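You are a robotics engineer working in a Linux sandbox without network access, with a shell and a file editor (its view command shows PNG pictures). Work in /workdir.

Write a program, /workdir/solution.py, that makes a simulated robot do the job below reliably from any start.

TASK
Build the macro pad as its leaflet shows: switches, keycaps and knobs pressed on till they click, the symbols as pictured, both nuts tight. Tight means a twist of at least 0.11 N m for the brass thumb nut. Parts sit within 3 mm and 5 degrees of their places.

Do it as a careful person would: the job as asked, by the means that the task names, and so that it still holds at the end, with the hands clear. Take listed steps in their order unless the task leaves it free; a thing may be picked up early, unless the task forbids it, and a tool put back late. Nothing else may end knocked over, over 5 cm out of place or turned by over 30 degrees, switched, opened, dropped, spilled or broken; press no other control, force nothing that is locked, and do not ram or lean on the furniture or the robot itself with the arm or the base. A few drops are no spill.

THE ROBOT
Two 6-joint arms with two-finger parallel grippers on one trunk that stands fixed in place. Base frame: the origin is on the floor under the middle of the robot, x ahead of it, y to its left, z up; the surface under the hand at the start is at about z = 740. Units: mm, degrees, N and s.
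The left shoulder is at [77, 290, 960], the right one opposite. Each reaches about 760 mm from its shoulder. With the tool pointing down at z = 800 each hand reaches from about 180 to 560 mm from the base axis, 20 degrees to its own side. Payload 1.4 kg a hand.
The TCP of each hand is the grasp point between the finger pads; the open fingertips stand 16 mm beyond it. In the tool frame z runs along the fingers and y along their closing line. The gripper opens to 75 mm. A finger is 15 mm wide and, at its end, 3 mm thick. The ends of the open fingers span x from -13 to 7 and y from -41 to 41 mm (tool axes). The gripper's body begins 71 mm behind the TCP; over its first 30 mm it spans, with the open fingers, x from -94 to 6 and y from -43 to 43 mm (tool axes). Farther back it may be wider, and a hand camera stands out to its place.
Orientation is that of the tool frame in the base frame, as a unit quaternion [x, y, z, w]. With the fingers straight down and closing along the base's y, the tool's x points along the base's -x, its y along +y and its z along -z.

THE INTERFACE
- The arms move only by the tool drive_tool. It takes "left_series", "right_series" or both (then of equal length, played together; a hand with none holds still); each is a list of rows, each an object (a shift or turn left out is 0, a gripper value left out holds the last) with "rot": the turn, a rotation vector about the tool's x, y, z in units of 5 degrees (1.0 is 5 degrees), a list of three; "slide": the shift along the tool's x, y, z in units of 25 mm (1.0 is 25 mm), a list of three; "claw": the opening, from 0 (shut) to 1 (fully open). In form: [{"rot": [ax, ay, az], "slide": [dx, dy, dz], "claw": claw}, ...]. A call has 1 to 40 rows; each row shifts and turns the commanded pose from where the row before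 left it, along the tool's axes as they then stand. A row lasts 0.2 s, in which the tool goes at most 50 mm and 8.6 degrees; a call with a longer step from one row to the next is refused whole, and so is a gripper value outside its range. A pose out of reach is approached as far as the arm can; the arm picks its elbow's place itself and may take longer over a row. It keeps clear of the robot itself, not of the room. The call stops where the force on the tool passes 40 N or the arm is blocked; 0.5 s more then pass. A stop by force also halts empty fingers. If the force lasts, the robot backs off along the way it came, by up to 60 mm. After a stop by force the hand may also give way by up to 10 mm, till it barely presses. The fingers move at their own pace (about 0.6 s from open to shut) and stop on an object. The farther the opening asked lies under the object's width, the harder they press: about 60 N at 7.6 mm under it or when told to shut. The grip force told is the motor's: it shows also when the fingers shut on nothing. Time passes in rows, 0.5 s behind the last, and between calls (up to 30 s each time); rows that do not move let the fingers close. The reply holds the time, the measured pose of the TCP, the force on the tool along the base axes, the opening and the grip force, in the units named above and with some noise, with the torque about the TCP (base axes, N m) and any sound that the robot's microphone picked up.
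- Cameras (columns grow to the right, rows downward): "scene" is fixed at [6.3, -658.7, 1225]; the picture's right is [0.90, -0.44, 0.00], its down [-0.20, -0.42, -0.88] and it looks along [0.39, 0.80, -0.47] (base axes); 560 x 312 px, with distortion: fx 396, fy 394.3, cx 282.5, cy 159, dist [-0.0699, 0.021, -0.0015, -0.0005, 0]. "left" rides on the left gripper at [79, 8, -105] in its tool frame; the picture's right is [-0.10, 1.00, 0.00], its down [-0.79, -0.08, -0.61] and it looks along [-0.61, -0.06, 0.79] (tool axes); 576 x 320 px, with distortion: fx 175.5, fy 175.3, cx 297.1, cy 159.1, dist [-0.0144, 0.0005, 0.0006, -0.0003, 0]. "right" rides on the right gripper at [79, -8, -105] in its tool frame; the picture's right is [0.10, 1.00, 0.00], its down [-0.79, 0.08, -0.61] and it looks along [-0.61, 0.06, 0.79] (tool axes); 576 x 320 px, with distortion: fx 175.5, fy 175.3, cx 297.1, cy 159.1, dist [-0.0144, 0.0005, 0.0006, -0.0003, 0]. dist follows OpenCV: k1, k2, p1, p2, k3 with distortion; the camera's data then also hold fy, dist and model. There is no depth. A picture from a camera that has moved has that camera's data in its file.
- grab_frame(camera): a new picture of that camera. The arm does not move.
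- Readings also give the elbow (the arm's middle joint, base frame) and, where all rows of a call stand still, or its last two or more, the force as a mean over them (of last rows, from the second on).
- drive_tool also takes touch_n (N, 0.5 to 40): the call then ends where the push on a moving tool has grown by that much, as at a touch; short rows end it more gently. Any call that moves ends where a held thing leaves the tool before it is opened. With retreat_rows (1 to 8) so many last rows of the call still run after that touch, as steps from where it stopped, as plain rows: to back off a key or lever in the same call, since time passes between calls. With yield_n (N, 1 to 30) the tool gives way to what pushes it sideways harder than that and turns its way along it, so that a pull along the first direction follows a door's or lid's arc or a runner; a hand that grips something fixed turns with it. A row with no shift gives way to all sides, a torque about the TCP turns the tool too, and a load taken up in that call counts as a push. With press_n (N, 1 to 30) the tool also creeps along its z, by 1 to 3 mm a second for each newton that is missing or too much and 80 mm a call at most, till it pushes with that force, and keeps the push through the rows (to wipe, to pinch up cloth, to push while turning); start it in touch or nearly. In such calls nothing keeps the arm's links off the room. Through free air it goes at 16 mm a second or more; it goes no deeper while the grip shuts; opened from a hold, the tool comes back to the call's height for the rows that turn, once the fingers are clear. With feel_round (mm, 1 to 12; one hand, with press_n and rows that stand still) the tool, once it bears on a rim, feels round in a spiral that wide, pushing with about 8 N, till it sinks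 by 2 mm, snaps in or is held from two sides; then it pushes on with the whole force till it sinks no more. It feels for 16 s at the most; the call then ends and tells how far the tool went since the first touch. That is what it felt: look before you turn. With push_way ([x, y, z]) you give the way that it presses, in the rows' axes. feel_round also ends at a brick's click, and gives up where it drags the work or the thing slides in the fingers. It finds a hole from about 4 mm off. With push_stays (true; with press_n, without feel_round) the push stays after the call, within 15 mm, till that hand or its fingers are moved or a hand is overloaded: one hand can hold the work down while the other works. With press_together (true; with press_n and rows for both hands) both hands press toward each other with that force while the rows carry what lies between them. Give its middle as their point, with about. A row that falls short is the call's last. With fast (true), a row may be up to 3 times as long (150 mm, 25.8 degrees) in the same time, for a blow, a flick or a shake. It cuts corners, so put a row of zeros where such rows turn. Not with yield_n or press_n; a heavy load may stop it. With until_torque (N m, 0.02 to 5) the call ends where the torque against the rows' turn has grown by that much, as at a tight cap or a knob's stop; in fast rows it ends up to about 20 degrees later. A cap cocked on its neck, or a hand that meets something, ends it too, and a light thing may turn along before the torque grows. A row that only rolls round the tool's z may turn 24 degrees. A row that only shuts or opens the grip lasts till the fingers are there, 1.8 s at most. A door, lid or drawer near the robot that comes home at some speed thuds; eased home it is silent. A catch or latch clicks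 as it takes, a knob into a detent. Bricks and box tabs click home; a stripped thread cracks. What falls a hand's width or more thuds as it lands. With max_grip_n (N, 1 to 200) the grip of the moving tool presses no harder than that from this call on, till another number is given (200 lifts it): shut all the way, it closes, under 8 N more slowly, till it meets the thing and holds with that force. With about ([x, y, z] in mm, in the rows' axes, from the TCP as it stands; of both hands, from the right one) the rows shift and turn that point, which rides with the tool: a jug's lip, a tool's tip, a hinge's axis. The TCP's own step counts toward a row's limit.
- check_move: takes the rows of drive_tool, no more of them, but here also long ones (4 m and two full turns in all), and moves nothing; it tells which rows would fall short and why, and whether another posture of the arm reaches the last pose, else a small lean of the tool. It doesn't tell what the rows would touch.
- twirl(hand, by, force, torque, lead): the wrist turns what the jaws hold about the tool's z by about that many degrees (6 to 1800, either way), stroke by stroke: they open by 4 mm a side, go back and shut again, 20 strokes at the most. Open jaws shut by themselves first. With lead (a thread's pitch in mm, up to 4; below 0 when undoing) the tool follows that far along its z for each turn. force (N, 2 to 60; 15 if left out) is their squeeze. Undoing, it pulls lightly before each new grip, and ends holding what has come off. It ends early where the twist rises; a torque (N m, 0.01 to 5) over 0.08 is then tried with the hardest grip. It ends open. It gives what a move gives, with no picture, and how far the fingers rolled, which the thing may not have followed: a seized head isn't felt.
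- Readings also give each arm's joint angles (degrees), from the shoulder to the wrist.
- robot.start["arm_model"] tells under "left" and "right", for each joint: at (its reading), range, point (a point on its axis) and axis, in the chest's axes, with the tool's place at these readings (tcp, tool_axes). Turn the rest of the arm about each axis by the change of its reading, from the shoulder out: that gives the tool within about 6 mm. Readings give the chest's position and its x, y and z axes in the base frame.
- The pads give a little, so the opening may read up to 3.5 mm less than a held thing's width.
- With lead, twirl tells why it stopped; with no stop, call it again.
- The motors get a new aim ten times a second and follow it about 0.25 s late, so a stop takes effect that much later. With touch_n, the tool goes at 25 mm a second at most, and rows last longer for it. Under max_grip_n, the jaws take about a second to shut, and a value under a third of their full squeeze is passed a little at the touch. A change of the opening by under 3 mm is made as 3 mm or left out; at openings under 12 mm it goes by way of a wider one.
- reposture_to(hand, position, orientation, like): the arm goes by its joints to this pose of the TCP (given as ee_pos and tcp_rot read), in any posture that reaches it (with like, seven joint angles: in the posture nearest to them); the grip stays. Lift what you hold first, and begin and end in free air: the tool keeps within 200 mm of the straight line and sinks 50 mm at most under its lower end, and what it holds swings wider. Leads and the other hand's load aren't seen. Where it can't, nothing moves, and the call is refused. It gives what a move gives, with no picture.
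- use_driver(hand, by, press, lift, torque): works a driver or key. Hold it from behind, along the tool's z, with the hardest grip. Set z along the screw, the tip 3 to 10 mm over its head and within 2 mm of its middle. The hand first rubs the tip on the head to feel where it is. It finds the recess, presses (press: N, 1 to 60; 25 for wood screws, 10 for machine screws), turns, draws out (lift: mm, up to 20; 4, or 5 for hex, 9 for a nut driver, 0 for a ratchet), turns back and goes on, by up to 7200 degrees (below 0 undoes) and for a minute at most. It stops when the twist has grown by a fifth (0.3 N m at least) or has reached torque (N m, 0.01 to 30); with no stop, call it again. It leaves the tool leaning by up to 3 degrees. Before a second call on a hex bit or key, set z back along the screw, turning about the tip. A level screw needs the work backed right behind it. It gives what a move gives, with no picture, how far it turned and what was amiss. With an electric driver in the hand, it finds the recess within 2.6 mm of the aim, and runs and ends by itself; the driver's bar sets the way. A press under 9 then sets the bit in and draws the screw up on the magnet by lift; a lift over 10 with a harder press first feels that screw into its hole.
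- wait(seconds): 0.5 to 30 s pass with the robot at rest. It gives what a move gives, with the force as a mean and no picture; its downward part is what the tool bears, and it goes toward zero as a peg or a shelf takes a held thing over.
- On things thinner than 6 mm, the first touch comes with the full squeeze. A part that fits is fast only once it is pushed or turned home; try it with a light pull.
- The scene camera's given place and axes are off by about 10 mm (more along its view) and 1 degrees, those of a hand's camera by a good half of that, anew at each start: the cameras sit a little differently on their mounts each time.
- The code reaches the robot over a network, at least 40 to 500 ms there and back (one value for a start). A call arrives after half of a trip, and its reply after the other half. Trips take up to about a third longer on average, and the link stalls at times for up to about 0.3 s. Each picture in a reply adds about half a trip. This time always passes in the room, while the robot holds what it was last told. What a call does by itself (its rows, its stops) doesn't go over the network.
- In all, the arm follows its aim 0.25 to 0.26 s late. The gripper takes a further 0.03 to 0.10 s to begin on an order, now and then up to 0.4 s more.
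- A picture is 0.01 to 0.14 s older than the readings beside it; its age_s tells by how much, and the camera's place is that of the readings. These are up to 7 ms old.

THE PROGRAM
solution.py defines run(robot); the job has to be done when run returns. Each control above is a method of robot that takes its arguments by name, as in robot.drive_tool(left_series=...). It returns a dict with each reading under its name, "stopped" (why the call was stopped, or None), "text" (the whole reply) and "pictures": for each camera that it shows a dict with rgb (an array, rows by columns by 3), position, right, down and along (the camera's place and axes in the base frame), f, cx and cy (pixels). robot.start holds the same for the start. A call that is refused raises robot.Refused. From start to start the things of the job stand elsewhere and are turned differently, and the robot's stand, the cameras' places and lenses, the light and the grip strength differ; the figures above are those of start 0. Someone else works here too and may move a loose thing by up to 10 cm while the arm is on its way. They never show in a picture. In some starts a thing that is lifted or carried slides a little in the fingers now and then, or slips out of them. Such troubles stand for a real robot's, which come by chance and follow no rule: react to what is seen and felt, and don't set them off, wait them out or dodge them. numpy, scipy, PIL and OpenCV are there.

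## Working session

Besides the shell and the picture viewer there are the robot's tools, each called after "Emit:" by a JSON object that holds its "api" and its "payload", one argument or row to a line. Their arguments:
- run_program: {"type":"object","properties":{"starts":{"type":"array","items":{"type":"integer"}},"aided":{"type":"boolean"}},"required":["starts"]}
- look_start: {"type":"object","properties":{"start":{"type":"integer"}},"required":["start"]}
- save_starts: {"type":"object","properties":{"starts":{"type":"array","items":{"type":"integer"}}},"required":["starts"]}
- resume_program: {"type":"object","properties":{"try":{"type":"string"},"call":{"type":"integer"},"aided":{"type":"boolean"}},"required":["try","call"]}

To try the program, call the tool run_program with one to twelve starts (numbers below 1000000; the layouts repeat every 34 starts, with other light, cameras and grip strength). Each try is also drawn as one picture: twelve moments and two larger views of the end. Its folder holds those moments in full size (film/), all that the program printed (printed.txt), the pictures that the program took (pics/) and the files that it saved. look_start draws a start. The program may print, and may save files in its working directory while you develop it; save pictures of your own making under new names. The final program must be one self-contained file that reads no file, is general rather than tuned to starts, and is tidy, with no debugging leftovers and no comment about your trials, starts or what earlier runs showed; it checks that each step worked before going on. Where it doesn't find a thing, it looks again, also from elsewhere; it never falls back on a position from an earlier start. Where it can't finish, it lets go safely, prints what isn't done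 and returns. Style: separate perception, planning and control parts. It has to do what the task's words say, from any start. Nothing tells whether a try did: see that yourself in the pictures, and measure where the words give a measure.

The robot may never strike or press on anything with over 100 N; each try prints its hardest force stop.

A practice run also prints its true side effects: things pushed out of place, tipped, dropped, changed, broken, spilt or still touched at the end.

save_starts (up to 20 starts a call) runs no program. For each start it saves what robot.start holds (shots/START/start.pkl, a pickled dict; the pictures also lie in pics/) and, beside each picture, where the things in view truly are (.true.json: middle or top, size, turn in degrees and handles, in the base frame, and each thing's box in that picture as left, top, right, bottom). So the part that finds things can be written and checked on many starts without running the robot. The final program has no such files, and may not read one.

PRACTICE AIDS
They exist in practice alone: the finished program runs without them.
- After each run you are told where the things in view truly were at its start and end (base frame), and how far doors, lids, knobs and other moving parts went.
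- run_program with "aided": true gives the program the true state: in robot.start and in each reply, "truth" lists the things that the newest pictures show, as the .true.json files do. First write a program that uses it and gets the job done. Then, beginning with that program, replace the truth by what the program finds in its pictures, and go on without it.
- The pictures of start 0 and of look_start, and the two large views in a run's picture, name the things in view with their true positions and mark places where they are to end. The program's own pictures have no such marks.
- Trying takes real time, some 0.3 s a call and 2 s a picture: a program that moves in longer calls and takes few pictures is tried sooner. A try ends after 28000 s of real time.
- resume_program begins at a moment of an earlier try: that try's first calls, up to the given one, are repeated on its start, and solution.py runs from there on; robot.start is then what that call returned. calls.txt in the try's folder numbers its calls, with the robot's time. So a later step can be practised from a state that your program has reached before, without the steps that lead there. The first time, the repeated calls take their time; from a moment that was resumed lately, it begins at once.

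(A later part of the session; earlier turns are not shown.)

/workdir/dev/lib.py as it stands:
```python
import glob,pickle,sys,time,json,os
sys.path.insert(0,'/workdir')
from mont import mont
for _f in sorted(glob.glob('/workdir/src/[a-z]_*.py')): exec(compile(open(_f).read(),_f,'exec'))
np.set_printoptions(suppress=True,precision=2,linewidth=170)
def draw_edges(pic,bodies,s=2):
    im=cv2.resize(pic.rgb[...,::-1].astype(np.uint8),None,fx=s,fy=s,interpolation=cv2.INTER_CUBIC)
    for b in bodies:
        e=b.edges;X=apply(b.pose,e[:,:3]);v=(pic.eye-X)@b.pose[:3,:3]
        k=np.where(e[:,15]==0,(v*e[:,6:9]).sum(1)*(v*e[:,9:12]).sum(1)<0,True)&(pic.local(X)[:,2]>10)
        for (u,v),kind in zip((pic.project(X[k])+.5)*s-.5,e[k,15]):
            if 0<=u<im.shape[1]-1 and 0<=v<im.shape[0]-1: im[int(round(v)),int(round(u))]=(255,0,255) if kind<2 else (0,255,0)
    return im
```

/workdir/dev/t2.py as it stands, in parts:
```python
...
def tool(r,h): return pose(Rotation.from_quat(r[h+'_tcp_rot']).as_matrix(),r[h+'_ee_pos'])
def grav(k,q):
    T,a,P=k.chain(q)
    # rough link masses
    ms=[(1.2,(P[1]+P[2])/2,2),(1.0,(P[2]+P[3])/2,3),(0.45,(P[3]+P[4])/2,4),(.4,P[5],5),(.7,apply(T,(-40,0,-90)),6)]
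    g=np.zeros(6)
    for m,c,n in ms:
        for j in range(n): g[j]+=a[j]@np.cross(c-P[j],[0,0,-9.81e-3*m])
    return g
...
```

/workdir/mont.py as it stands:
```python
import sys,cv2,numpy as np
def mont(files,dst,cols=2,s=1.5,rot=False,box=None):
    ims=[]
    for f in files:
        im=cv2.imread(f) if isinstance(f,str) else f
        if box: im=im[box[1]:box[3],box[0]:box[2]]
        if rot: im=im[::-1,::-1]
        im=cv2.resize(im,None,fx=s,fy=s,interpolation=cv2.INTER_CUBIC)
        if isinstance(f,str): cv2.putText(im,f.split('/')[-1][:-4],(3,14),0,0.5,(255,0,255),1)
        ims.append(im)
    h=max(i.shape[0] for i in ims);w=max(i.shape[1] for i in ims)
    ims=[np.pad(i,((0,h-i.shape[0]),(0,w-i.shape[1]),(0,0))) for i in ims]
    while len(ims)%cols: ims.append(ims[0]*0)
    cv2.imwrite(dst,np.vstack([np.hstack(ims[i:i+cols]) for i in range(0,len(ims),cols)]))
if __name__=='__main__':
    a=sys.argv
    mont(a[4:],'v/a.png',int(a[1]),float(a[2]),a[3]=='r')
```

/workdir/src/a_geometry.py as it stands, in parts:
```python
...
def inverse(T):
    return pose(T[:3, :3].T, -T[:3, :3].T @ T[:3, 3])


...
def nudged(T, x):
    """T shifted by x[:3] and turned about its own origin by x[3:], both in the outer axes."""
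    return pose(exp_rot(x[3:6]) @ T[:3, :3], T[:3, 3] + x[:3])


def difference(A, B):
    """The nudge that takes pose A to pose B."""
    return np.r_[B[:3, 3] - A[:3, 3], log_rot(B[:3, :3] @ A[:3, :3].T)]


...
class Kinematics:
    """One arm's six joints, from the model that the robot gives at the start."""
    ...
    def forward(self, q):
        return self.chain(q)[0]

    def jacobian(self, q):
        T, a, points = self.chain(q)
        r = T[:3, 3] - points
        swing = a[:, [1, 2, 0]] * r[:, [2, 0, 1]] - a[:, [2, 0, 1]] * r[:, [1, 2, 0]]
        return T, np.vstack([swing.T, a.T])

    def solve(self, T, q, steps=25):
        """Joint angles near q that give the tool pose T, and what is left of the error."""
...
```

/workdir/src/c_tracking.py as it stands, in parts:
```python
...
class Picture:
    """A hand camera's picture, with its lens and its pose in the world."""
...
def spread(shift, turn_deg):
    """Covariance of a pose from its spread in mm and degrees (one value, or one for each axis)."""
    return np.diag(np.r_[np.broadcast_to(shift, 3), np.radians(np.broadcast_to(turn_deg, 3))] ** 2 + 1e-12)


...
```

```bash
cd /workdir/dev; cat > t3.py <<'E'
exec(open('t2.py').read().split('for run in')[0])
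for run in sys.argv[1:]:
  st,out=pickle.load(open(run+'.pkl','rb'))
  for h in HANDS:
    k=Kinematics(st,h);M=inverse(tool(st,h))@Picture(st['pictures'][h]).reported
    D=[o for o in out[:-3] if o['h']==h and o['share']>.65]
    for o in D:
        q=np.radians(o['r'][h+'_joint angles'])[k.JOINTS];o['q']=k.solve(o['rep']@inverse(M),q)[0];o['g']=grav(k,o['q'])
        o['qc']=k.solve(o['cmd'][h],q)[0] if o['cmd'] else o['q']
        o['Wt']=np.linalg.inv(np.linalg.cholesky(o['cov']+spread(.3,.05)))
        o['T'],o['J']=k.jacobian(o['q'])
    def res(x,raw=False):
        R=[]
        for o in D:
            dq=np.radians(x[6:12]+x[12:18]*o['g']+x[18:24]*np.tanh(o['g']/.02)*[0,0,0,1,1,0]+x[24:30]*np.clip(np.degrees(o['qc']-o['q'])/.4,-1,1)+x[30:36]*(o['q']-[.4,.7,1.4,1,1.57,0]))
            d=difference(k.forward(o['q']+dq)@nudged(np.eye(4),x[:6]*[1,1,1,.01745,.01745,.01745])@M,o['true'])
            R.append(d if raw else o['Wt']@d)
        return np.array(R) if raw else np.r_[np.ravel(R),x[:3]/10,x[3:6]/5,x[6:12]/2,x[12:36]/1]
    s=least_squares(res,np.zeros(36),loss='soft_l1');x=s.x;R=res(x,True)
    print(run,h,len(D),'mount',x[:6],'\n off',x[6:12],'\n sag',x[12:18],'\n lash',x[18:24],'\n lead',x[24:30],'\n gain',x[30:],'\n rms',R[:,:3].std(0),np.degrees(R[:,3:]).std(0))
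    if h=='right' and run.endswith('0'):
        y=x.copy();y[18:30]=0;R=res(y,True)
        for i,(o,d) in list(enumerate(zip(D,R)))[:45]:
            if i and np.abs(o['q']-D[i-1]['q']).max()<.05: continue
            print(np.degrees(o['q']).round(0),d[:3].round(1),np.degrees(d[3:]),np.degrees(o['qc']-o['q']).round(1),np.degrees(o['q']-D[i-1]['q']).round())
E
python3 t3.py 007_start0 007_start3
```

```text
007_start0 left 85 mount [  1.7    2.04 -11.73   0.13  -0.91   0.06] 
 off [ 1.44 -2.9   7.76 -5.16  1.41 -0.07] 
 sag [-0.   -0.01 -0.6   0.4  -0.67  0.05] 
 lash [-0.   -0.   -0.   -0.    0.11  0.  ] 
 lead [-0.17 -0.03  0.01  0.02 -0.04 -0.05] 
 gain [ 0.49 -0.42 -2.36 -2.19 -0.07 -0.06] 
 rms [1.23 1.83 0.97] [0.17 0.21 0.13]
007_start0 right 79 mount [-7.92  3.81 -0.1   0.07 -0.92 -2.13] 
 off [-1.13  5.34 -9.48  6.89 -0.17 -0.21] 
 sag [  0.     0.     0.55   2.31 -15.63   0.06] 
 lash [-0.   -0.   -0.   -0.25  0.14 -0.  ] 
 lead [-0.23  0.04  0.09 -0.05 -0.07 -0.04] 
 gain [-2.45  0.47  2.16  2.54 -9.83  0.13] 
 rms [0.88 1.55 1.67] [0.21 0.32 0.32]
[29. 12. 85. 83. 90. 29.] [  0.6  -1.2 -12.7] [ 0.58 -1.35 -0.02] [0. 0. 0. 0. 0. 0.] [ 10. -34.  10.  21.  13. -52.]
[ 16.  28. 101.  49.  77. -83.] [-0.9 -1.2  1.8] [-0.61 -0.29 -0.58] [ 0.3  0.7 -0.6  0.1 -0.3 -0.5] [ -13.   16.   16.  -33.  -12. -111.]
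[ 22.  27. 100.  36.  94.  13.] [ 1.9 -1.5 -1. ] [ 0.62 -0.48 -0.23] [ 0.3 -0.2 -0.8  0.4  0.3  0.4] [  6.  -1.  -1. -13.  17.  96.]
[ 27.  32.  87.  48.  77. -43.] [ 0.7 -1.9 -0. ] [-0.03 -0.42 -0.  ] [ 0.2  1.  -1.   0.7 -0.5 -0.7] [  5.   5. -14.  12. -17. -57.]
[34. 43. 70. 44. 86. -9.] [3.2 1.1 1. ] [ 0.33 -0.06  0.41] [ 0.4  1.1 -1.2  0.4  0.6  0.4] [  8.  11. -17.  -3.   8.  34.]
[ 41.  54.  50.  61.  76. -44.] [2.5 2.4 1.1] [-0.56  0.12  0.62] [ 0.2  1.  -1.1  0.9 -0.5 -0.4] [  6.  11. -19.  16. -10. -35.]
[15. 26. 97. 57. 89. 77.] [-1.2  0.7 -3.3] [ 0.21 -1.72 -0.16] [-0.4 -0.7  0.2  0.5 -0.   0.3] [-25. -28.  47.  -4.  13. 122.]
[27. 32. 90. 61. 82. 64.] [-0.4 -3.  -2.5] [-0.13 -0.77 -0.16] [ 0.4  0.1  0.2  0.3 -0.2 -0.3] [ 11.   6.  -7.   4.  -8. -13.]
[12. 37. 87. 61. 84. 49.] [-0.6  2.1  0.2] [-0.13 -0.72 -0.5 ] [ 0.2  0.9 -0.6  0.3  0.3  0.1] [-15.   5.  -4.   0.   2. -15.]
[34. 48. 68. 69. 79. 63.] [ 1.2 -3.  -0.3] [-0.13 -0.19  0.28] [ 0.5  0.9 -0.5  0.1 -0.6  0.7] [ 22.  11. -18.   8.  -5.  14.]
[ 17.  40.  83.  54.  75. -73.] [0.2 0.4 2.1] [-0.52  0.13 -0.25] [-0.3 -0.6 -0.2  0.  -0.1 -0.3] [ -17.   -8.   14.  -15.   -4. -136.]
[38. 32. 88. 44. 91.  4.] [ 1.4 -2.7 -1. ] [ 0.27 -0.31  0.33] [ 0.5  0.7 -0.1 -0.  -0.3 -0.2] [ 21.  -8.   6. -10.  16.  77.]
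[ 30.  33.  89.  44.  85. -20.] [ 0.3  0.4 -0.8] [ 0.02 -0.13  0.48] [-0.2 -1.   0.6 -0.8 -0.3  0.5] [ -8.   1.   0.   0.  -6. -23.]
[21. 39. 79. 63. 88. 54.] [-0.4  0.9 -1.2] [-0.04 -0.88 -0.01] [-0.1  0.5 -0.   0.4 -0.2  0.6] [ -9.   6. -10.  18.   3.  74.]
[ 41.  22. 106.  32.  96.  17.] [ 1.2 -5.  -3.5] [ 0.7  -0.3   0.55] [ 0.6 -0.5 -0.1 -0.4  0.5 -0.2] [ 20. -16.  27. -30.   7. -37.]
[19. 32. 89. 56. 90.  4.] [ 0.5  1.  -0.9] [ 0.13 -0.45 -0.28] [ 0.   0.6 -1.5  1.9 -0.2 -0.2] [-22.   9. -18.  24.  -5. -13.]
[ 30.  19. 113.  37.  97.  32.] [ 1.  -4.1 -4.1] [ 0.53 -0.47  0.16] [ 0.7 -0.6 -0.4  0.5  0.4  0.7] [ 11. -13.  24. -19.   7.  28.]
[ 27.  19. 111.  29.  90.   0.] [ 1.4 -0.6 -2.6] [ 0.59 -0.57  0.3 ] [-0.3  0.2 -0.9 -0.2 -0.3 -0.5] [ -3.  -0.  -1.  -8.  -7. -31.]
[ 21.  21. 104.  42.  71. -57.] [ 0.3  1.6 -0.6] [-0.16 -0.48  0.14] [-0.1  1.2 -1.5  1.2 -0.2 -0.3] [ -7.   3.  -7.  13. -19. -57.]
[34. 36. 80. 63. 98. 90.] [-0.2 -3.4 -2. ] [ 0.53 -1.28  0.43] [ 0.4  1.3 -1.4  1.1  0.3  0.6] [ 13.  15. -24.  21.  27. 147.]
[44. 36. 87. 35. 94. 11.] [ 1.7 -3.1 -0.4] [0.38 0.1  0.83] [ 0.4 -1.   0.9 -0.6  0.3  0.5] [ 10.  -0.   7. -28.  -4. -79.]
[19. 32. 90. 56. 91. 31.] [-0.2  0.5 -0.7] [ 0.03 -0.5  -0.02] [-0.1  0.5 -0.2  0.5 -0.1  0.5] [-25.  -4.   3.  22.  -4.  21.]
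[39. 43. 67. 58. 91.  9.] [ 2.1 -0.6 -0.6] [ 0.14 -0.04  0.36] [ 0.2  1.1 -0.8  0.7  0.3 -0.5] [ 20.  11. -23.   3.   1. -23.]
[38. 48. 66. 54. 91.  8.] [0.5 1.2 1.2] [-0.03  0.17  0.64] [-0.4  0.8 -0.5 -0.4  0.3 -0.2] [-1.  6. -1. -4.  0. -0.]
[ 39.  40.  84.  62.  92. -23.] [ 0.1 -3.4  0.3] [-0.76  0.19  0.19] [ 0.5 -0.5 -0.5  1.   0.3 -0.1] [  1.  -9.  17.   8.   1. -31.]
[37. 39. 81. 62. 87. 62.] [-1.3 -4.2 -2.2] [ 0.05 -0.22  0.69] [ 0.1 -0.7 -0.  -0.  -0.2  0.8] [-2. -1. -2. -0. -6. 84.]
[25. 33. 94. 50. 92. 33.] [-1.  -1.2 -0.8] [ 0.21 -0.19  0.02] [-0.  -0.9  0.6 -0.3  0.3 -0.2] [-12.  -6.  13. -13.   6. -28.]
[29. 47. 69. 71. 81. 48.] [ 1.8 -2.2  0.2] [-0.29  0.02  0.02] [ 0.7  1.1 -0.7  0.8 -0.3  0.8] [  4.  15. -25.  21. -12.  15.]
007_start3 left 85 mount [ -3.31  -1.39 -11.47   1.02  -0.18  -4.76] 
 off [-1.15  4.88 -2.07 -0.81 -1.06  0.62] 
 sag [ 0.   -0.47  0.64 -0.75 -2.69  0.09] 
 lash [ 0.   -0.    0.    0.13  0.11  0.  ] 
 lead [-0.19 -0.06 -0.02  0.05 -0.03 -0.04] 
 gain [-0.09  2.58 -0.44  0.06 -1.41  0.  ] 
 rms [1.31 0.87 0.51] [0.14 0.24 0.11]
007_start3 right 66 mount [-0.5  -3.49  1.7  -0.58 -0.31 -1.32] 
 off [ 0.31  2.17 -4.48  2.84  2.02 -0.31] 
 sag [-0.    0.07  0.2   1.47 -0.5   0.  ] 
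 lash [ 0.   -0.    0.    0.04 -0.03  0.  ] 
 lead [-0.26 -0.02  0.05 -0.06 -0.11 -0.03] 
 gain [-1.46  0.1   1.55  2.28  0.26 -0.05] 
 rms [1.09 0.98 1.11] [0.22 0.22 0.19]
```

```bash
cd /workdir && ls -la . src dev runs && cat src/a_geometry.py && cat src/b_models.py
```

```text
.:
total 52
drwxr-xr-x  9 agent agent 4096 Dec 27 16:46 .
drwxr-xr-x 22 root  root  4096 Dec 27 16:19 ..
drwxr-xr-x  3 agent agent 4096 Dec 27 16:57 dev
-rw-r--r--  1 agent agent  813 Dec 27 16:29 mont.py
drwxr-xr-x  2 agent agent 4096 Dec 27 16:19 pics
drwxr-xr-x  8 agent agent 4096 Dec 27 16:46 runs
drwxr-xr-x 38 agent agent 4096 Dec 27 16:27 shots
-rw-r--r--  1 agent agent 1484 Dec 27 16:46 solution.py
drwxr-xr-x  2 agent agent 4096 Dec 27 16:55 src
drwxr-xr-x  3 agent agent 4096 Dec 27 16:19 start0
-rw-r--r--  1 agent agent  679 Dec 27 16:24 tr.py
-rw-r--r--  1 agent agent  332 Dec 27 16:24 up.py
drwxr-xr-x  2 agent agent 4096 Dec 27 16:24 v

dev:
total 30940
drwxr-xr-x 3 agent agent     4096 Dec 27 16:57 .
drwxr-xr-x 9 agent agent     4096 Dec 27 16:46 ..
-rw-r--r-- 1 agent agent  2530398 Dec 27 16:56 007_start0.pkl
-rw-r--r-- 1 agent agent  2530422 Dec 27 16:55 007_start3.pkl
drwxr-xr-x 2 agent agent     4096 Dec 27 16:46 __pycache__
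-rw-r--r-- 1 agent agent 13280855 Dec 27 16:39 cams.pkl
-rw-r--r-- 1 agent agent 13280889 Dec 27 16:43 cams2.pkl
-rw-r--r-- 1 agent agent     1806 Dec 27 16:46 exp0.py
-rw-r--r-- 1 agent agent     2499 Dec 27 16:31 kin0.py
-rw-r--r-- 1 agent agent      779 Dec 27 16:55 lib.py
-rw-r--r-- 1 agent agent     1381 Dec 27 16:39 m1.py
-rw-r--r-- 1 agent agent     1540 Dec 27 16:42 m2.py
-rw-r--r-- 1 agent agent      557 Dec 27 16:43 m3.py
-rw-r--r-- 1 agent agent     1800 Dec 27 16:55 t1.py
-rw-r--r-- 1 agent agent     1993 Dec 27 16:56 t2.py
-rw-r--r-- 1 agent agent     1712 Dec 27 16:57 t3.py
-rw-r--r-- 1 agent agent     3042 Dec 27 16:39 vis0.py

runs:
total 32
drwxr-xr-x 8 agent agent 4096 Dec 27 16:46 .
drwxr-xr-x 9 agent agent 4096 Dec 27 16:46 ..
drwxr-xr-x 3 agent agent 4096 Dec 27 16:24 002_start1
drwxr-xr-x 4 agent agent 4096 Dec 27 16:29 004_start0
drwxr-xr-x 4 agent agent 4096 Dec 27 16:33 005_start0
drwxr-xr-x 4 agent agent 4096 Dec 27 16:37 006_start0
drwxr-xr-x 4 agent agent 4096 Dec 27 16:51 007_start0
drwxr-xr-x 4 agent agent 4096 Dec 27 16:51 007_start3

src:
total 36
drwxr-xr-x 2 agent agent  4096 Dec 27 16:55 .
drwxr-xr-x 9 agent agent  4096 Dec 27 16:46 ..
-rw-r--r-- 1 agent agent  4618 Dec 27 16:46 a_geometry.py
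-rw-r--r-- 1 agent agent   936 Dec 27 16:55 b_models.py
-rw-r--r-- 1 agent agent 13998 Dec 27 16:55 c_tracking.py
import cv2
import numpy as np
from scipy.spatial.transform import Rotation

# =============================================================================
# Geometry
# =============================================================================
UP = np.array([0.0, 0.0, 1.0])
HANDS = ("left", "right")


def unit(v):
    v = np.asarray(v, float)
    return v / np.maximum(np.linalg.norm(v, axis=-1, keepdims=True), 1e-12)


def turn(axis, angle):
    """Rotation matrix about a unit axis, angle in radians."""
    x, y, z = axis
    c, s = np.cos(angle), np.sin(angle)
    k = 1 - c
    return np.array([[c + x * x * k, x * y * k - z * s, x * z * k + y * s],
                     [y * x * k + z * s, c + y * y * k, y * z * k - x * s],
                     [z * x * k - y * s, z * y * k + x * s, c + z * z * k]])


def exp_rot(w):
    return cv2.Rodrigues(np.asarray(w, float))[0]


def log_rot(R):
    w = 0.5 * np.array([R[2, 1] - R[1, 2], R[0, 2] - R[2, 0], R[1, 0] - R[0, 1]])
    s, c = np.linalg.norm(w), 0.5 * (np.trace(R) - 1)
    if c < -0.99:
        return Rotation.from_matrix(R).as_rotvec()
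    return w * (np.arctan2(s, c) / s) if s > 1e-12 else w


def rot_x(deg):
    return turn((1, 0, 0), np.radians(deg))


def rot_y(deg):
    return turn((0, 1, 0), np.radians(deg))


def rot_z(deg):
    return turn((0, 0, 1), np.radians(deg))


def pose(R=np.eye(3), p=(0, 0, 0)):
    T = np.eye(4)
    T[:3, :3], T[:3, 3] = R, p
    return T


def inverse(T):
    return pose(T[:3, :3].T, -T[:3, :3].T @ T[:3, 3])


def apply(T, points):
    return np.asarray(points, float) @ T[:3, :3].T + T[:3, 3]


def shifted(T, d):
    return pose(T[:3, :3], T[:3, 3] + d)


def raised(T, height):
    return shifted(T, height * UP)


def nudged(T, x):
    """T shifted by x[:3] and turned about its own origin by x[3:], both in the outer axes."""
    return pose(exp_rot(x[3:6]) @ T[:3, :3], T[:3, 3] + x[:3])


def difference(A, B):
    """The nudge that takes pose A to pose B."""
    return np.r_[B[:3, 3] - A[:3, 3], log_rot(B[:3, :3] @ A[:3, :3].T)]


def yaw_of(T):
    return np.degrees(np.arctan2(T[1, 0], T[0, 0]))


def tilt_of(T):
    """Angle between the z axis of T and the vertical, in degrees."""
    return np.degrees(np.arccos(np.clip(T[2, 2], -1, 1)))


def wrap(deg, period=360):
    return (deg + period / 2) % period - period / 2


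def tool_down(yaw=0.0, lean=0.0):
    """Tool axes pointing down; a positive lean lowers the camera's side of the hand."""
    return rot_z(yaw) @ rot_y(-lean) @ np.diag([-1.0, 1.0, -1.0])


class Kinematics:
    """One arm's six joints, from the model that the robot gives at the start."""
    JOINTS = [0, 1, 3, 4, 5, 6]

    def __init__(self, start, hand):
        model = start["arm_model"][hand]
        chest = pose(np.array(start["chest axes"], float).T, start["chest position"])
        self.zero = np.radians(model["at"])[self.JOINTS]
        self.low, self.high = np.radians(model["range"])[self.JOINTS].T
        self.points = apply(chest, np.array(model["point"])[self.JOINTS])
        self.axes = unit(np.array(model["axis"])[self.JOINTS] @ chest[:3, :3].T)
        axes = Rotation.from_matrix(chest[:3, :3] @ np.array(model["tool_axes"]).T).as_matrix()
        self.tool = pose(axes, apply(chest, model["tcp"]))

    def chain(self, q):
        """Tool pose, and the axis and a point of every joint."""
        R, p, axes, points = np.eye(3), np.zeros(3), [], []
        for axis, point, angle in zip(self.axes, self.points, q - self.zero):
            axes.append(R @ axis)
            points.append(R @ point + p)
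            R = R @ turn(axis, angle)
            p = points[-1] - R @ point
        return pose(R, p) @ self.tool, np.array(axes), np.array(points)

    def forward(self, q):
        return self.chain(q)[0]

    def jacobian(self, q):
        T, a, points = self.chain(q)
        r = T[:3, 3] - points
        swing = a[:, [1, 2, 0]] * r[:, [2, 0, 1]] - a[:, [2, 0, 1]] * r[:, [1, 2, 0]]
        return T, np.vstack([swing.T, a.T])

    def solve(self, T, q, steps=25):
        """Joint angles near q that give the tool pose T, and what is left of the error."""
        weight = np.array([1, 1, 1, 200, 200, 200.0])
        for _ in range(steps):
            now, J = self.jacobian(q)
            error = weight * difference(now, T)
            if np.abs(error).max() < 0.01:
                break
            J = J * weight[:, None]
            step = np.linalg.solve(J.T @ J + 16 * np.eye(6), J.T @ error)
            q = np.clip(q + step * min(1, 0.5 / np.abs(step).max()), self.low, self.high)
        return q, np.abs(error).max()


# =============================================================================
# What the things look like (mm). The world frame lies in the middle of the
# board's top: x toward the leaflet, y along the board to the left, z up.
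# =============================================================================
TABLE_Z = -12.0
BOARD = np.array([120.0, 300.0])          # half sizes
MAT = np.array([114.0, 294.0])
PADS = [(75, 275), (75, 225), (75, 175), (10, 250), (10, 200)]
PAD_HALF, PAD_HEIGHT = 7.0, 3.0
RAILS_Y = (-85.0, 85.0)

# The case's frame lies in the middle of its top, the wooden frame's in the middle of its underside.
PLATE = np.array([28.0, 133.0])
CASE_HEIGHT, FRAME_HEIGHT, RAIL_HEIGHT = 19.0, 6.0, 10.0
SOCKETS_Y = 44.0 + 19.05 * np.array([2, 1, 0, -1, -2])
SOCKET_HALF = 7.2
SHAFTS_Y, SHAFT_HEIGHT = (-35.0, -75.0), 18.0
STUDS_Y, STUD_HEIGHT = (118.0, -118.0), 18.0
WINDOW_Y, WINDOW = 44.0, np.array([10.0, 48.1])
```

```bash
cd /workdir && cat src/c_tracking.py && cat dev/lib.py && cat dev/exp0.py && cat dev/t1.py
```

```text
# =============================================================================
# Perception: pictures, and the poses of the large things from their edges
# =============================================================================
class Picture:
    """A hand camera's picture, with its lens and its pose in the world."""

    def __init__(self, data):
        self.rgb = np.asarray(data["rgb"], np.float32)
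        self.height, self.width = self.rgb.shape[:2]
        self.K = np.array([[data["f"], 0, data["cx"]], [0, data.get("fy", data["f"]), data["cy"]], [0, 0, 1]])
        self.dist = np.array(data.get("dist", np.zeros(5)), float)
        axes = np.array([data["right"], data["down"], data["along"]]).T
        self.reported = pose(Rotation.from_matrix(axes).as_matrix(), data["position"])
        self.pose = self.reported
        self.hidden = np.zeros((self.height, self.width), np.uint8)

    @property
    def eye(self):
        return self.pose[:3, 3]

    def local(self, points):
        return (np.asarray(points, float) - self.eye) @ self.pose[:3, :3]

    def project(self, points):
        return self.project_local(self.local(points))

    def project_local(self, X):
        depth = np.maximum(X[..., 2], 1.0)
        x, y = X[..., 0] / depth, X[..., 1] / depth
        k1, k2, p1, p2 = self.dist[:4]
        r = np.minimum(x * x + y * y, 6.0)
        gain = 1 + k1 * r + k2 * r * r
        near = r < 6
        u = x * gain + near * (2 * p1 * x * y + p2 * (r + 2 * x * x))
        v = y * gain + near * (p1 * (r + 2 * y * y) + 2 * p2 * x * y)
        return np.stack([self.K[0, 0] * u + self.K[0, 2], self.K[1, 1] * v + self.K[1, 2]], -1)

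    def rays(self, uv):
        xy = cv2.undistortPoints(np.array(uv, float).reshape(-1, 1, 2), self.K, self.dist).reshape(-1, 2)
        return np.c_[xy, np.ones(len(xy))] @ self.pose[:3, :3].T

    def on_level(self, uv, z):
        """Where the rays through these pixels meet the level z."""
        rays = self.rays(uv)
        return self.eye + rays * ((z - self.eye[2]) / np.minimum(rays[:, 2:], -1e-3))

    def sample(self, uv, image=None):
        uv = uv.astype(np.float32)
        return cv2.remap(self.rgb if image is None else image, uv[..., 0], uv[..., 1], cv2.INTER_LINEAR,
                         borderMode=cv2.BORDER_REPLICATE)

    def shows(self, uv):
        """Which pixels lie in the picture and off the robot's own hand."""
        uv = np.clip(uv, -9, 9999).astype(np.float32)
        flat = uv.reshape(-1, uv.shape[-2], 2)
        blocked = cv2.remap(self.hidden, flat[..., 0], flat[..., 1], cv2.INTER_NEAREST, borderValue=1)
        return blocked.reshape(uv.shape[:-1]) == 0


OUTLINE, CREASE, LINE = range(3)
WARM = np.array([1.0, 0.0, -1.0])
BRIGHT = np.array([1.0, 1.0, 1.0]) / 3
BLUISH = np.array([0.0, -0.5, 1.5])


def edge(a, b, face, other, contrast, kind=OUTLINE, spacing=4.0):
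    """Samples along an edge between two faces, one to a row. `contrast` weighs the colours so that
    the step from outside to inside comes to about 1 or more, as a share of the brightness."""
    a, b = np.array(a, float), np.array(b, float)
    count = max(2, round(np.linalg.norm(b - a) / spacing))
    points = a + np.outer((np.arange(count) + 0.5) / count, b - a)
    return np.c_[points, np.tile(np.r_[unit(b - a), face, other, contrast, kind], (count, 1))]


def rim(middle, half, z, face, contrast, kind=OUTLINE, hole=False, spacing=4.0, trim=0.0):
    """The four edges round a level rectangle, or round a rectangular hole."""
    rows = []
    for side in np.array([[1, 0, 0], [0, 1, 0], [-1, 0, 0], [0, -1, 0]], float):
        along = np.cross(UP, side)
        size = np.r_[half, 0]
        centre, reach = np.r_[middle, z] + side * size, along * (size - trim)
        rows.append(edge(centre - reach, centre + reach, face, -side if hole else side, contrast, kind, spacing))
    return np.vstack(rows)


def round_hole(y, radius, z, contrast):
    angles = np.linspace(0, 2 * np.pi, int(radius * 3) + 3, endpoint=False)
    out = np.c_[np.cos(angles), np.sin(angles), 0 * angles]
    same = np.ones((len(out), 1))
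    return np.c_[out * radius + (0, y, z), np.cross(UP, out), same * UP, -out, same * contrast, same * CREASE]


def board_edges():
    rows = [rim((0, 0), MAT, 0, UP, -WARM / 0.25, CREASE, spacing=5)]
    for x in np.arange(-106, 100, 20.0):
        rows.append(edge((x, -286, 0), (x, 274, 0), UP, (1, 0, 0), BRIGHT / 0.03, LINE, 10))
    for y in np.arange(-286, 280, 20.0):
        rows.append(edge((-106, y, 0), (94, y, 0), UP, (0, 1, 0), BRIGHT / 0.03, LINE, 10))
    for pad in PADS:
        rows += [rim(pad, (PAD_HALF, PAD_HALF), z, face, -BRIGHT / 0.4, trim=1)
                 for z, face in ((PAD_HEIGHT, UP), (0, -UP))]
    return np.vstack(rows)


def case_edges(open_sockets=range(5), bare=True):
    rows = [rim((0, 0), PLATE, -CASE_HEIGHT, -UP, -BRIGHT / 0.35, spacing=3)]
    if bare:
        rows.append(rim((0, 0), PLATE, 0, UP, -BRIGHT / 0.35, spacing=3))
        rows += [rim((0, SOCKETS_Y[i]), (SOCKET_HALF, SOCKET_HALF), 0, UP, BLUISH / 0.4, CREASE, True, 3, 1)
                 for i in open_sockets]
    return np.vstack(rows)


def frame_edges(loose=True):
    rows = [rim((0, 0), PLATE, z, face, WARM / 0.5, spacing=3, trim=4) for z, face in ((FRAME_HEIGHT, UP), (0, -UP))]
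    rows.append(rim((0, WINDOW_Y), WINDOW, FRAME_HEIGHT, UP, WARM / 0.5, hole=True, spacing=3, trim=1))
    if loose:
        rows += [round_hole(y, 3.0, FRAME_HEIGHT, WARM / 0.6) for y in STUDS_Y]
        rows += [round_hole(y, 6.2, FRAME_HEIGHT, WARM / 0.6) for y in SHAFTS_Y]
    return np.vstack(rows)


def box(T, low, high):
    """A box as its middle's pose and its half sizes."""
    low, high = np.array(low, float), np.array(high, float)
    return T @ pose(p=(low + high) / 2), (high - low) / 2


def behind(eye, points, boxes):
    """Which points are hidden from the eye by one of the boxes."""
    hidden = np.zeros(len(points), bool)
    for T, half in boxes:
        start = (eye - T[:3, 3]) @ T[:3, :3]
        ray = (points - eye) @ T[:3, :3] + 1e-9
        a, b = (-half - start) / ray, (half - start) / ray
        enter, leave = np.minimum(a, b).max(1), np.maximum(a, b).min(1)
        hidden |= (enter < leave) & (leave > 0) & (enter < 1)
    return hidden


def spread(shift, turn_deg):
    """Covariance of a pose from its spread in mm and degrees (one value, or one for each axis)."""
    return np.diag(np.r_[np.broadcast_to(shift, 3), np.radians(np.broadcast_to(turn_deg, 3))] ** 2 + 1e-12)


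class Body:
    """A rigid thing that is followed by its edges; without a covariance it stands fixed."""

    def __init__(self, edges, T=np.eye(4), covariance=None, boxes=()):
        self.edges, self.pose, self.covariance, self.boxes = edges, T, covariance, boxes
        self.seen = self.found = 0

    def solids(self):
        return [(self.pose @ T, half) for T, half in self.boxes]


class EdgeFit:
    """Moves the camera and the free bodies till their edges lie on those of the picture."""
    STEP = 0.5

    def __init__(self, picture, covariance, bodies, screens=()):
        self.picture, self.bodies, self.screens = picture, bodies, list(screens)
        self.free = [picture] + [body for body in bodies if body.covariance is not None]
        self.first = [thing.pose for thing in self.free]
        self.prior = np.zeros((6 * len(self.free),) * 2)
        for i, block in enumerate([covariance] + [body.covariance for body in self.free[1:]]):
            self.prior[6 * i:6 * i + 6, 6 * i:6 * i + 6] = block
        self.root = np.linalg.cholesky(self.prior)
        self.x = np.zeros(len(self.prior))
        self.covariance = self.prior

    def _set(self, x):
        self.x = x
        for thing, first, step in zip(self.free, self.first, (self.root @ x).reshape(-1, 6)):
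            thing.pose = nudged(first, step)

    def _look(self, reach, lines):
        """For every visible sample: how the picture answers along its normal, and its Jacobian."""
        picture = self.picture
        owner = np.concatenate([np.full(len(body.edges), i) for i, body in enumerate(self.bodies)])
        rows = np.vstack([np.c_[apply(body.pose, body.edges[:, :3]),
                                (body.edges[:, 3:12].reshape(-1, 3) @ body.pose[:3, :3].T).reshape(-1, 9),
                                body.edges[:, 12:]] for body in self.bodies])
        X, kind = rows[:, :3], rows[:, 15]
        view = unit(picture.eye - X)
        front, other = (view * rows[:, 6:9]).sum(1), (view * rows[:, 9:12]).sum(1)
        local = picture.local(X)
        keep = np.where(kind == OUTLINE, front * other < 0, front > 0.15) & (local[:, 2] > 20)
        keep &= (kind != LINE) | (lines & (front * picture.K[0, 0] > 0.45 * local[:, 2]))
        keep[keep] = picture.shows(picture.project_local(local[keep])[None])[0] if keep.any() else []
        outward = np.where(kind[:, None] == OUTLINE, rows[:, 6:9] + rows[:, 9:12], rows[:, 9:12])
        boxes = self.screens + [solid for body in self.bodies for solid in body.solids()]
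        keep[keep] = ~behind(picture.eye, X[keep] + 0.8 * outward[keep] + 0.2 * view[keep], boxes)
        rows, X, kind, local, owner, outward = (a[keep] for a in (rows, X, kind, local, owner, outward))
        if not len(rows):
            return None

        uv = picture.project_local(local)
        tangent = unit(picture.project(X + 0.5 * rows[:, 3:6]) - uv)
        normal = tangent[:, ::-1] * (1, -1)
        normal *= np.sign(((picture.project(X + outward) - uv) * normal).sum(1))[:, None]
        offsets = np.arange(-reach - 2, reach + 2.1, self.STEP)
        path = uv[:, None] + normal[:, None] * offsets[:, None]
        width = np.where(kind == LINE, 2.5, 1.0)[:, None, None] * tangent[:, None]
        colours = sum(picture.sample(path + k * width) for k in (-1, -0.5, 0, 0.5, 1)) / 5
        value = np.einsum("ijk,ik->ij", colours, rows[:, 12:15])
        light = colours.mean(2)
        light = (light[:, :-8] + light[:, 8:]) / 2 + 10
        step = value[:, 2:-6] - value[:, 6:-2]
        ridge = value[:, 4:-4] - (value[:, :-8] + value[:, 8:]) / 2
        answer = np.where(kind[:, None] == LINE, ridge, step)
        clear = picture.shows(path)
        answer *= clear[:, :-8] & clear[:, 8:]

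        pull = np.c_[normal, -(normal * local[:, :2]).sum(1) / local[:, 2]] * picture.K[0, 0] / local[:, 2:]
        pull = pull @ picture.pose[:3, :3].T
        J = np.zeros((len(X), len(self.x)))
        J[:, :6] = -np.c_[pull, np.cross(X - picture.eye, pull)]
        for i, body in enumerate(self.free[1:], 1):
            own = owner == self.bodies.index(body)
            J[own, 6 * i:6 * i + 6] = np.c_[pull, np.cross(X - body.pose[:3, 3], pull)][own]
        return offsets[4:-4], answer, answer / light, J @ self.root, kind, owner

    def search(self, reach):
        """Finds the best match within the priors, from far off, by ever narrower random trials."""
        seen = self._look(reach, False)
        if seen is None:
            return
        offsets, _, strength, J, _, _ = seen
        strength, J = strength[::2], J[::2]
        score = np.clip(strength - 0.2, 0, 0.8).astype(np.float32)
        random = np.random.default_rng(0)
        mean, root = self.x, 1.3 * np.eye(len(self.x))
        for blur in reach / self.STEP * 0.3 * 0.72 ** np.arange(7):
            width = 2 * int(blur) + 1
            soft = cv2.blur(cv2.dilate(score, np.ones((1, width))), (width, 1), borderType=cv2.BORDER_CONSTANT)
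            trials = mean + random.standard_normal((500, len(mean))) @ root.T
            index = np.rint(((trials - self.x) @ J.T - offsets[0]) / self.STEP).astype(int)
            total = soft[np.arange(len(J)), np.clip(index, 0, len(offsets) - 1)].sum(1) - 0.5 * (trials ** 2).sum(1)
            best = trials[np.argsort(-total)[:40]]
            mean = best.mean(0)
            root = np.linalg.cholesky(0.75 * np.cov(best.T) + 0.25 * root @ root.T)
        self._set(mean)

    def refine(self, reach, lines=False):
        """Robust least squares on the nearest edges."""
        seen = self._look(reach, lines)
        if seen is None:
            return
        offsets, answer, strength, J, kind, owner = seen
        peak = (answer[:, 1:-1] >= answer[:, :-2]) & (answer[:, 1:-1] > answer[:, 2:])
        peak &= (answer[:, :-2] > 0) & (answer[:, 2:] > 0) & (strength[:, 1:-1] > 0.35)
        merit = peak * np.minimum(strength[:, 1:-1], 1.5) * np.exp(-0.5 * (offsets[1:-1] / (0.7 * reach)) ** 2)
        at, each = merit.argmax(1) + 1, np.arange(len(J))
        left, top, right = (answer[each, at + k] for k in (-1, 0, 1))
        miss = offsets[at] + self.STEP * 0.5 * (left - right) / np.minimum(left - 2 * top + right, -1e-6)
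        trust = peak.any(1) * np.minimum(strength[each, at], 1) / np.where(kind == LINE, 0.9, 0.7) ** 2
        step = np.zeros(len(self.x))
        for scale in np.geomspace(max(reach / 2, 0.4), max(reach / 6, 0.4), 5):
            weight = trust / (1 + ((miss - J @ step) / scale) ** 2) ** 2
            normal = (J.T * weight) @ J + np.eye(len(step))
            step = np.linalg.solve(normal, (J.T * weight) @ miss - self.x)
        self.covariance = self.root @ np.linalg.solve(normal, self.root.T)
        good = (trust > 0) & (np.abs(miss - J @ step) < 0.8)
        for i, body in enumerate(self.bodies):
            own = (owner == i) & (kind != LINE)
            body.seen, body.found = own.sum(), (own & good).sum()
        self._set(self.x + step)

    def run(self, reach):
        while reach > 5:
            self.search(reach)
            reach /= 2.5
        for reach, lines in ((4, False), (2.5, False), (2, True), (1.5, True)):
            self.refine(reach, lines)
        return self

    def block(self, thing):
        i = 6 * self.free.index(thing)
        return self.covariance[i:i + 6, i:i + 6]

    def share_found(self):
        return sum(body.found for body in self.bodies) / (sum(body.seen for body in self.bodies) + 10)
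import glob,pickle,sys,time,json,os
sys.path.insert(0,'/workdir')
from mont import mont
for _f in sorted(glob.glob('/workdir/src/[a-z]_*.py')): exec(compile(open(_f).read(),_f,'exec'))
np.set_printoptions(suppress=True,precision=2,linewidth=170)
def draw_edges(pic,bodies,s=2):
    im=cv2.resize(pic.rgb[...,::-1].astype(np.uint8),None,fx=s,fy=s,interpolation=cv2.INTER_CUBIC)
    for b in bodies:
        e=b.edges;X=apply(b.pose,e[:,:3]);v=(pic.eye-X)@b.pose[:3,:3]
        k=np.where(e[:,15]==0,(v*e[:,6:9]).sum(1)*(v*e[:,9:12]).sum(1)<0,True)&(pic.local(X)[:,2]>10)
        for (u,v),kind in zip((pic.project(X[k])+.5)*s-.5,e[k,15]):
            if 0<=u<im.shape[1]-1 and 0<=v<im.shape[0]-1: im[int(round(v)),int(round(u))]=(255,0,255) if kind<2 else (0,255,0)
    return im
import pickle,time
from kin0 import *
VERB=False
class X:
    def __init__(s,robot):
        s.robot=robot;s.r=robot.start;s.log=[('start',{},robot.start)]
        s.kin={h:Kin(robot.start,h) for h in('left','right')}
        s.cmd={h:pose(s.r,h) for h in('left','right')}
    def call(s,name,**k):
        r=getattr(s.robot,name)(**k)
        if 'left_ee_pos' in r: s.r=r
        s.log.append((name,dict(k,cmd={h:s.cmd[h].copy() for h in s.cmd}),r));return r
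    def path(s,h,Ts,claw=None,**k):
        rows=[]
        for T in Ts:
            rows.append(row(s.cmd[h],T));s.cmd[h]=T
            if claw is not None: rows[-1]['claw']=claw
        for i in range(0,len(rows),40):
            r=s.call('drive_tool',**{h+'_series':rows[i:i+40]},**k)
            if r['stopped'] or 'out of reach' in r['text']:
                print('!!',s.notes(r)); s.cmd[h]=pose(r,h); break
        return r
    def go(s,h,p,R,hold=1,claw=None,step=30,**k):
        T=T_(R,np.array(p,float))
        q=joints(s.r,h)
        for U in line(s.cmd[h],T,step):
            q,e=s.kin[h].ik(U,q)
            if e>0.5 or q[2]<np.radians(28): print('unreachable',p,e,np.degrees(q).round());return None
        r=s.path(h,line(s.cmd[h],T,step)+[T]*hold,claw,**k)
        M=pose(r,h)
        if VERB: print(h,"go",np.round(p,1),'err',(M[:3,3]-T[:3,3]).round(1),np.degrees(logR(M[:3,:3]@R.T)).round(1),r['stopped'],r[h+'_contact_force'],'fk',(s.kin[h].fk(joints(r,h))[:3,3]-M[:3,3]).round(1),np.degrees(joints(r,h)).round())
        return r
    def pic(s,h):
        r=s.call('grab_frame',camera=h);return r['pictures'][h]
    def save(s): pickle.dump(s.log,open('log.pkl','wb'))
    def notes(s,r): return [l for l in r['text'].split('\n') if not l.startswith(('left_','right_','chest','truth','clock')) and 'joints allow' not in l]
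from lib import *
run=sys.argv[1]
L=pickle.load(open(f'/workdir/runs/{run}/log.pkl','rb'));st=L[0][2]
b=np.array([t for t in st['truth'] if 'frame' in t['name']][0]['centre'])+[60,0,-13]
W=pose(p=-b)
def tool(r,h): return pose(Rotation.from_quat(r[h+'_tcp_rot']).as_matrix(),r[h+'_ee_pos'])
masks={}
for h in HANDS:
    s=np.stack([r['pictures'][h]['rgb'].max(2) for n,k,r in L if h in r['pictures']]);masks[h]=cv2.dilate(((np.percentile(s,85,axis=0)<105)&(np.arange(320)[:,None]>120)).astype(np.uint8),np.ones((5,5)))
out=[];ims=[];corr={h:np.eye(4) for h in HANDS};first={h:True for h in HANDS}
for n,k,r in L:
    if 'left_ee_pos' in r: last=r
    for h in r['pictures']:
        if h=='scene':continue
        p=Picture(r['pictures'][h]);p.hidden=masks[h];p.pose=W@p.reported@corr[h]
        B=[Body(board_edges()),Body(case_edges(),pose(p=(55,0,19)),None,[box(np.eye(4),(-28,-133,-19),(28,133,0))]),Body(frame_edges(),pose(p=(-60,0,10)),None,[box(np.eye(4),(-28,-133,0),(-10,133,6)),box(np.eye(4),(10,-133,0),(28,133,6))])]
        t=time.time();f=EdgeFit(p,spread(10,3) if first[h] else spread(6,2),B).run(30 if first[h] else 20);first[h]=False
        d=difference(W@p.reported,p.pose);c=np.sqrt(np.diag(f.block(p)))
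        if len(out)<14 or f.share_found()<.6: print(len(out),h,d[:3],np.degrees(d[3:]),c[:3],np.degrees(c[3:]),[(int(b.found),int(b.seen)) for b in B],round(time.time()-t,2))
        if f.share_found()>.5: corr[h]=inverse(W@p.reported)@p.pose
        out.append(dict(h=h,true=inverse(W)@p.pose,rep=p.reported,cov=f.block(p),share=f.share_found(),r={a:b for a,b in last.items() if a!='pictures'},cmd=k.get('cmd')))
        if len(out) in(3,6,80,84): ims.append(draw_edges(p,B))
pickle.dump((st,out),open(f'/workdir/dev/{run}.pkl','wb'))
mont(ims,'/workdir/v/a.png',2,.85,True)
```

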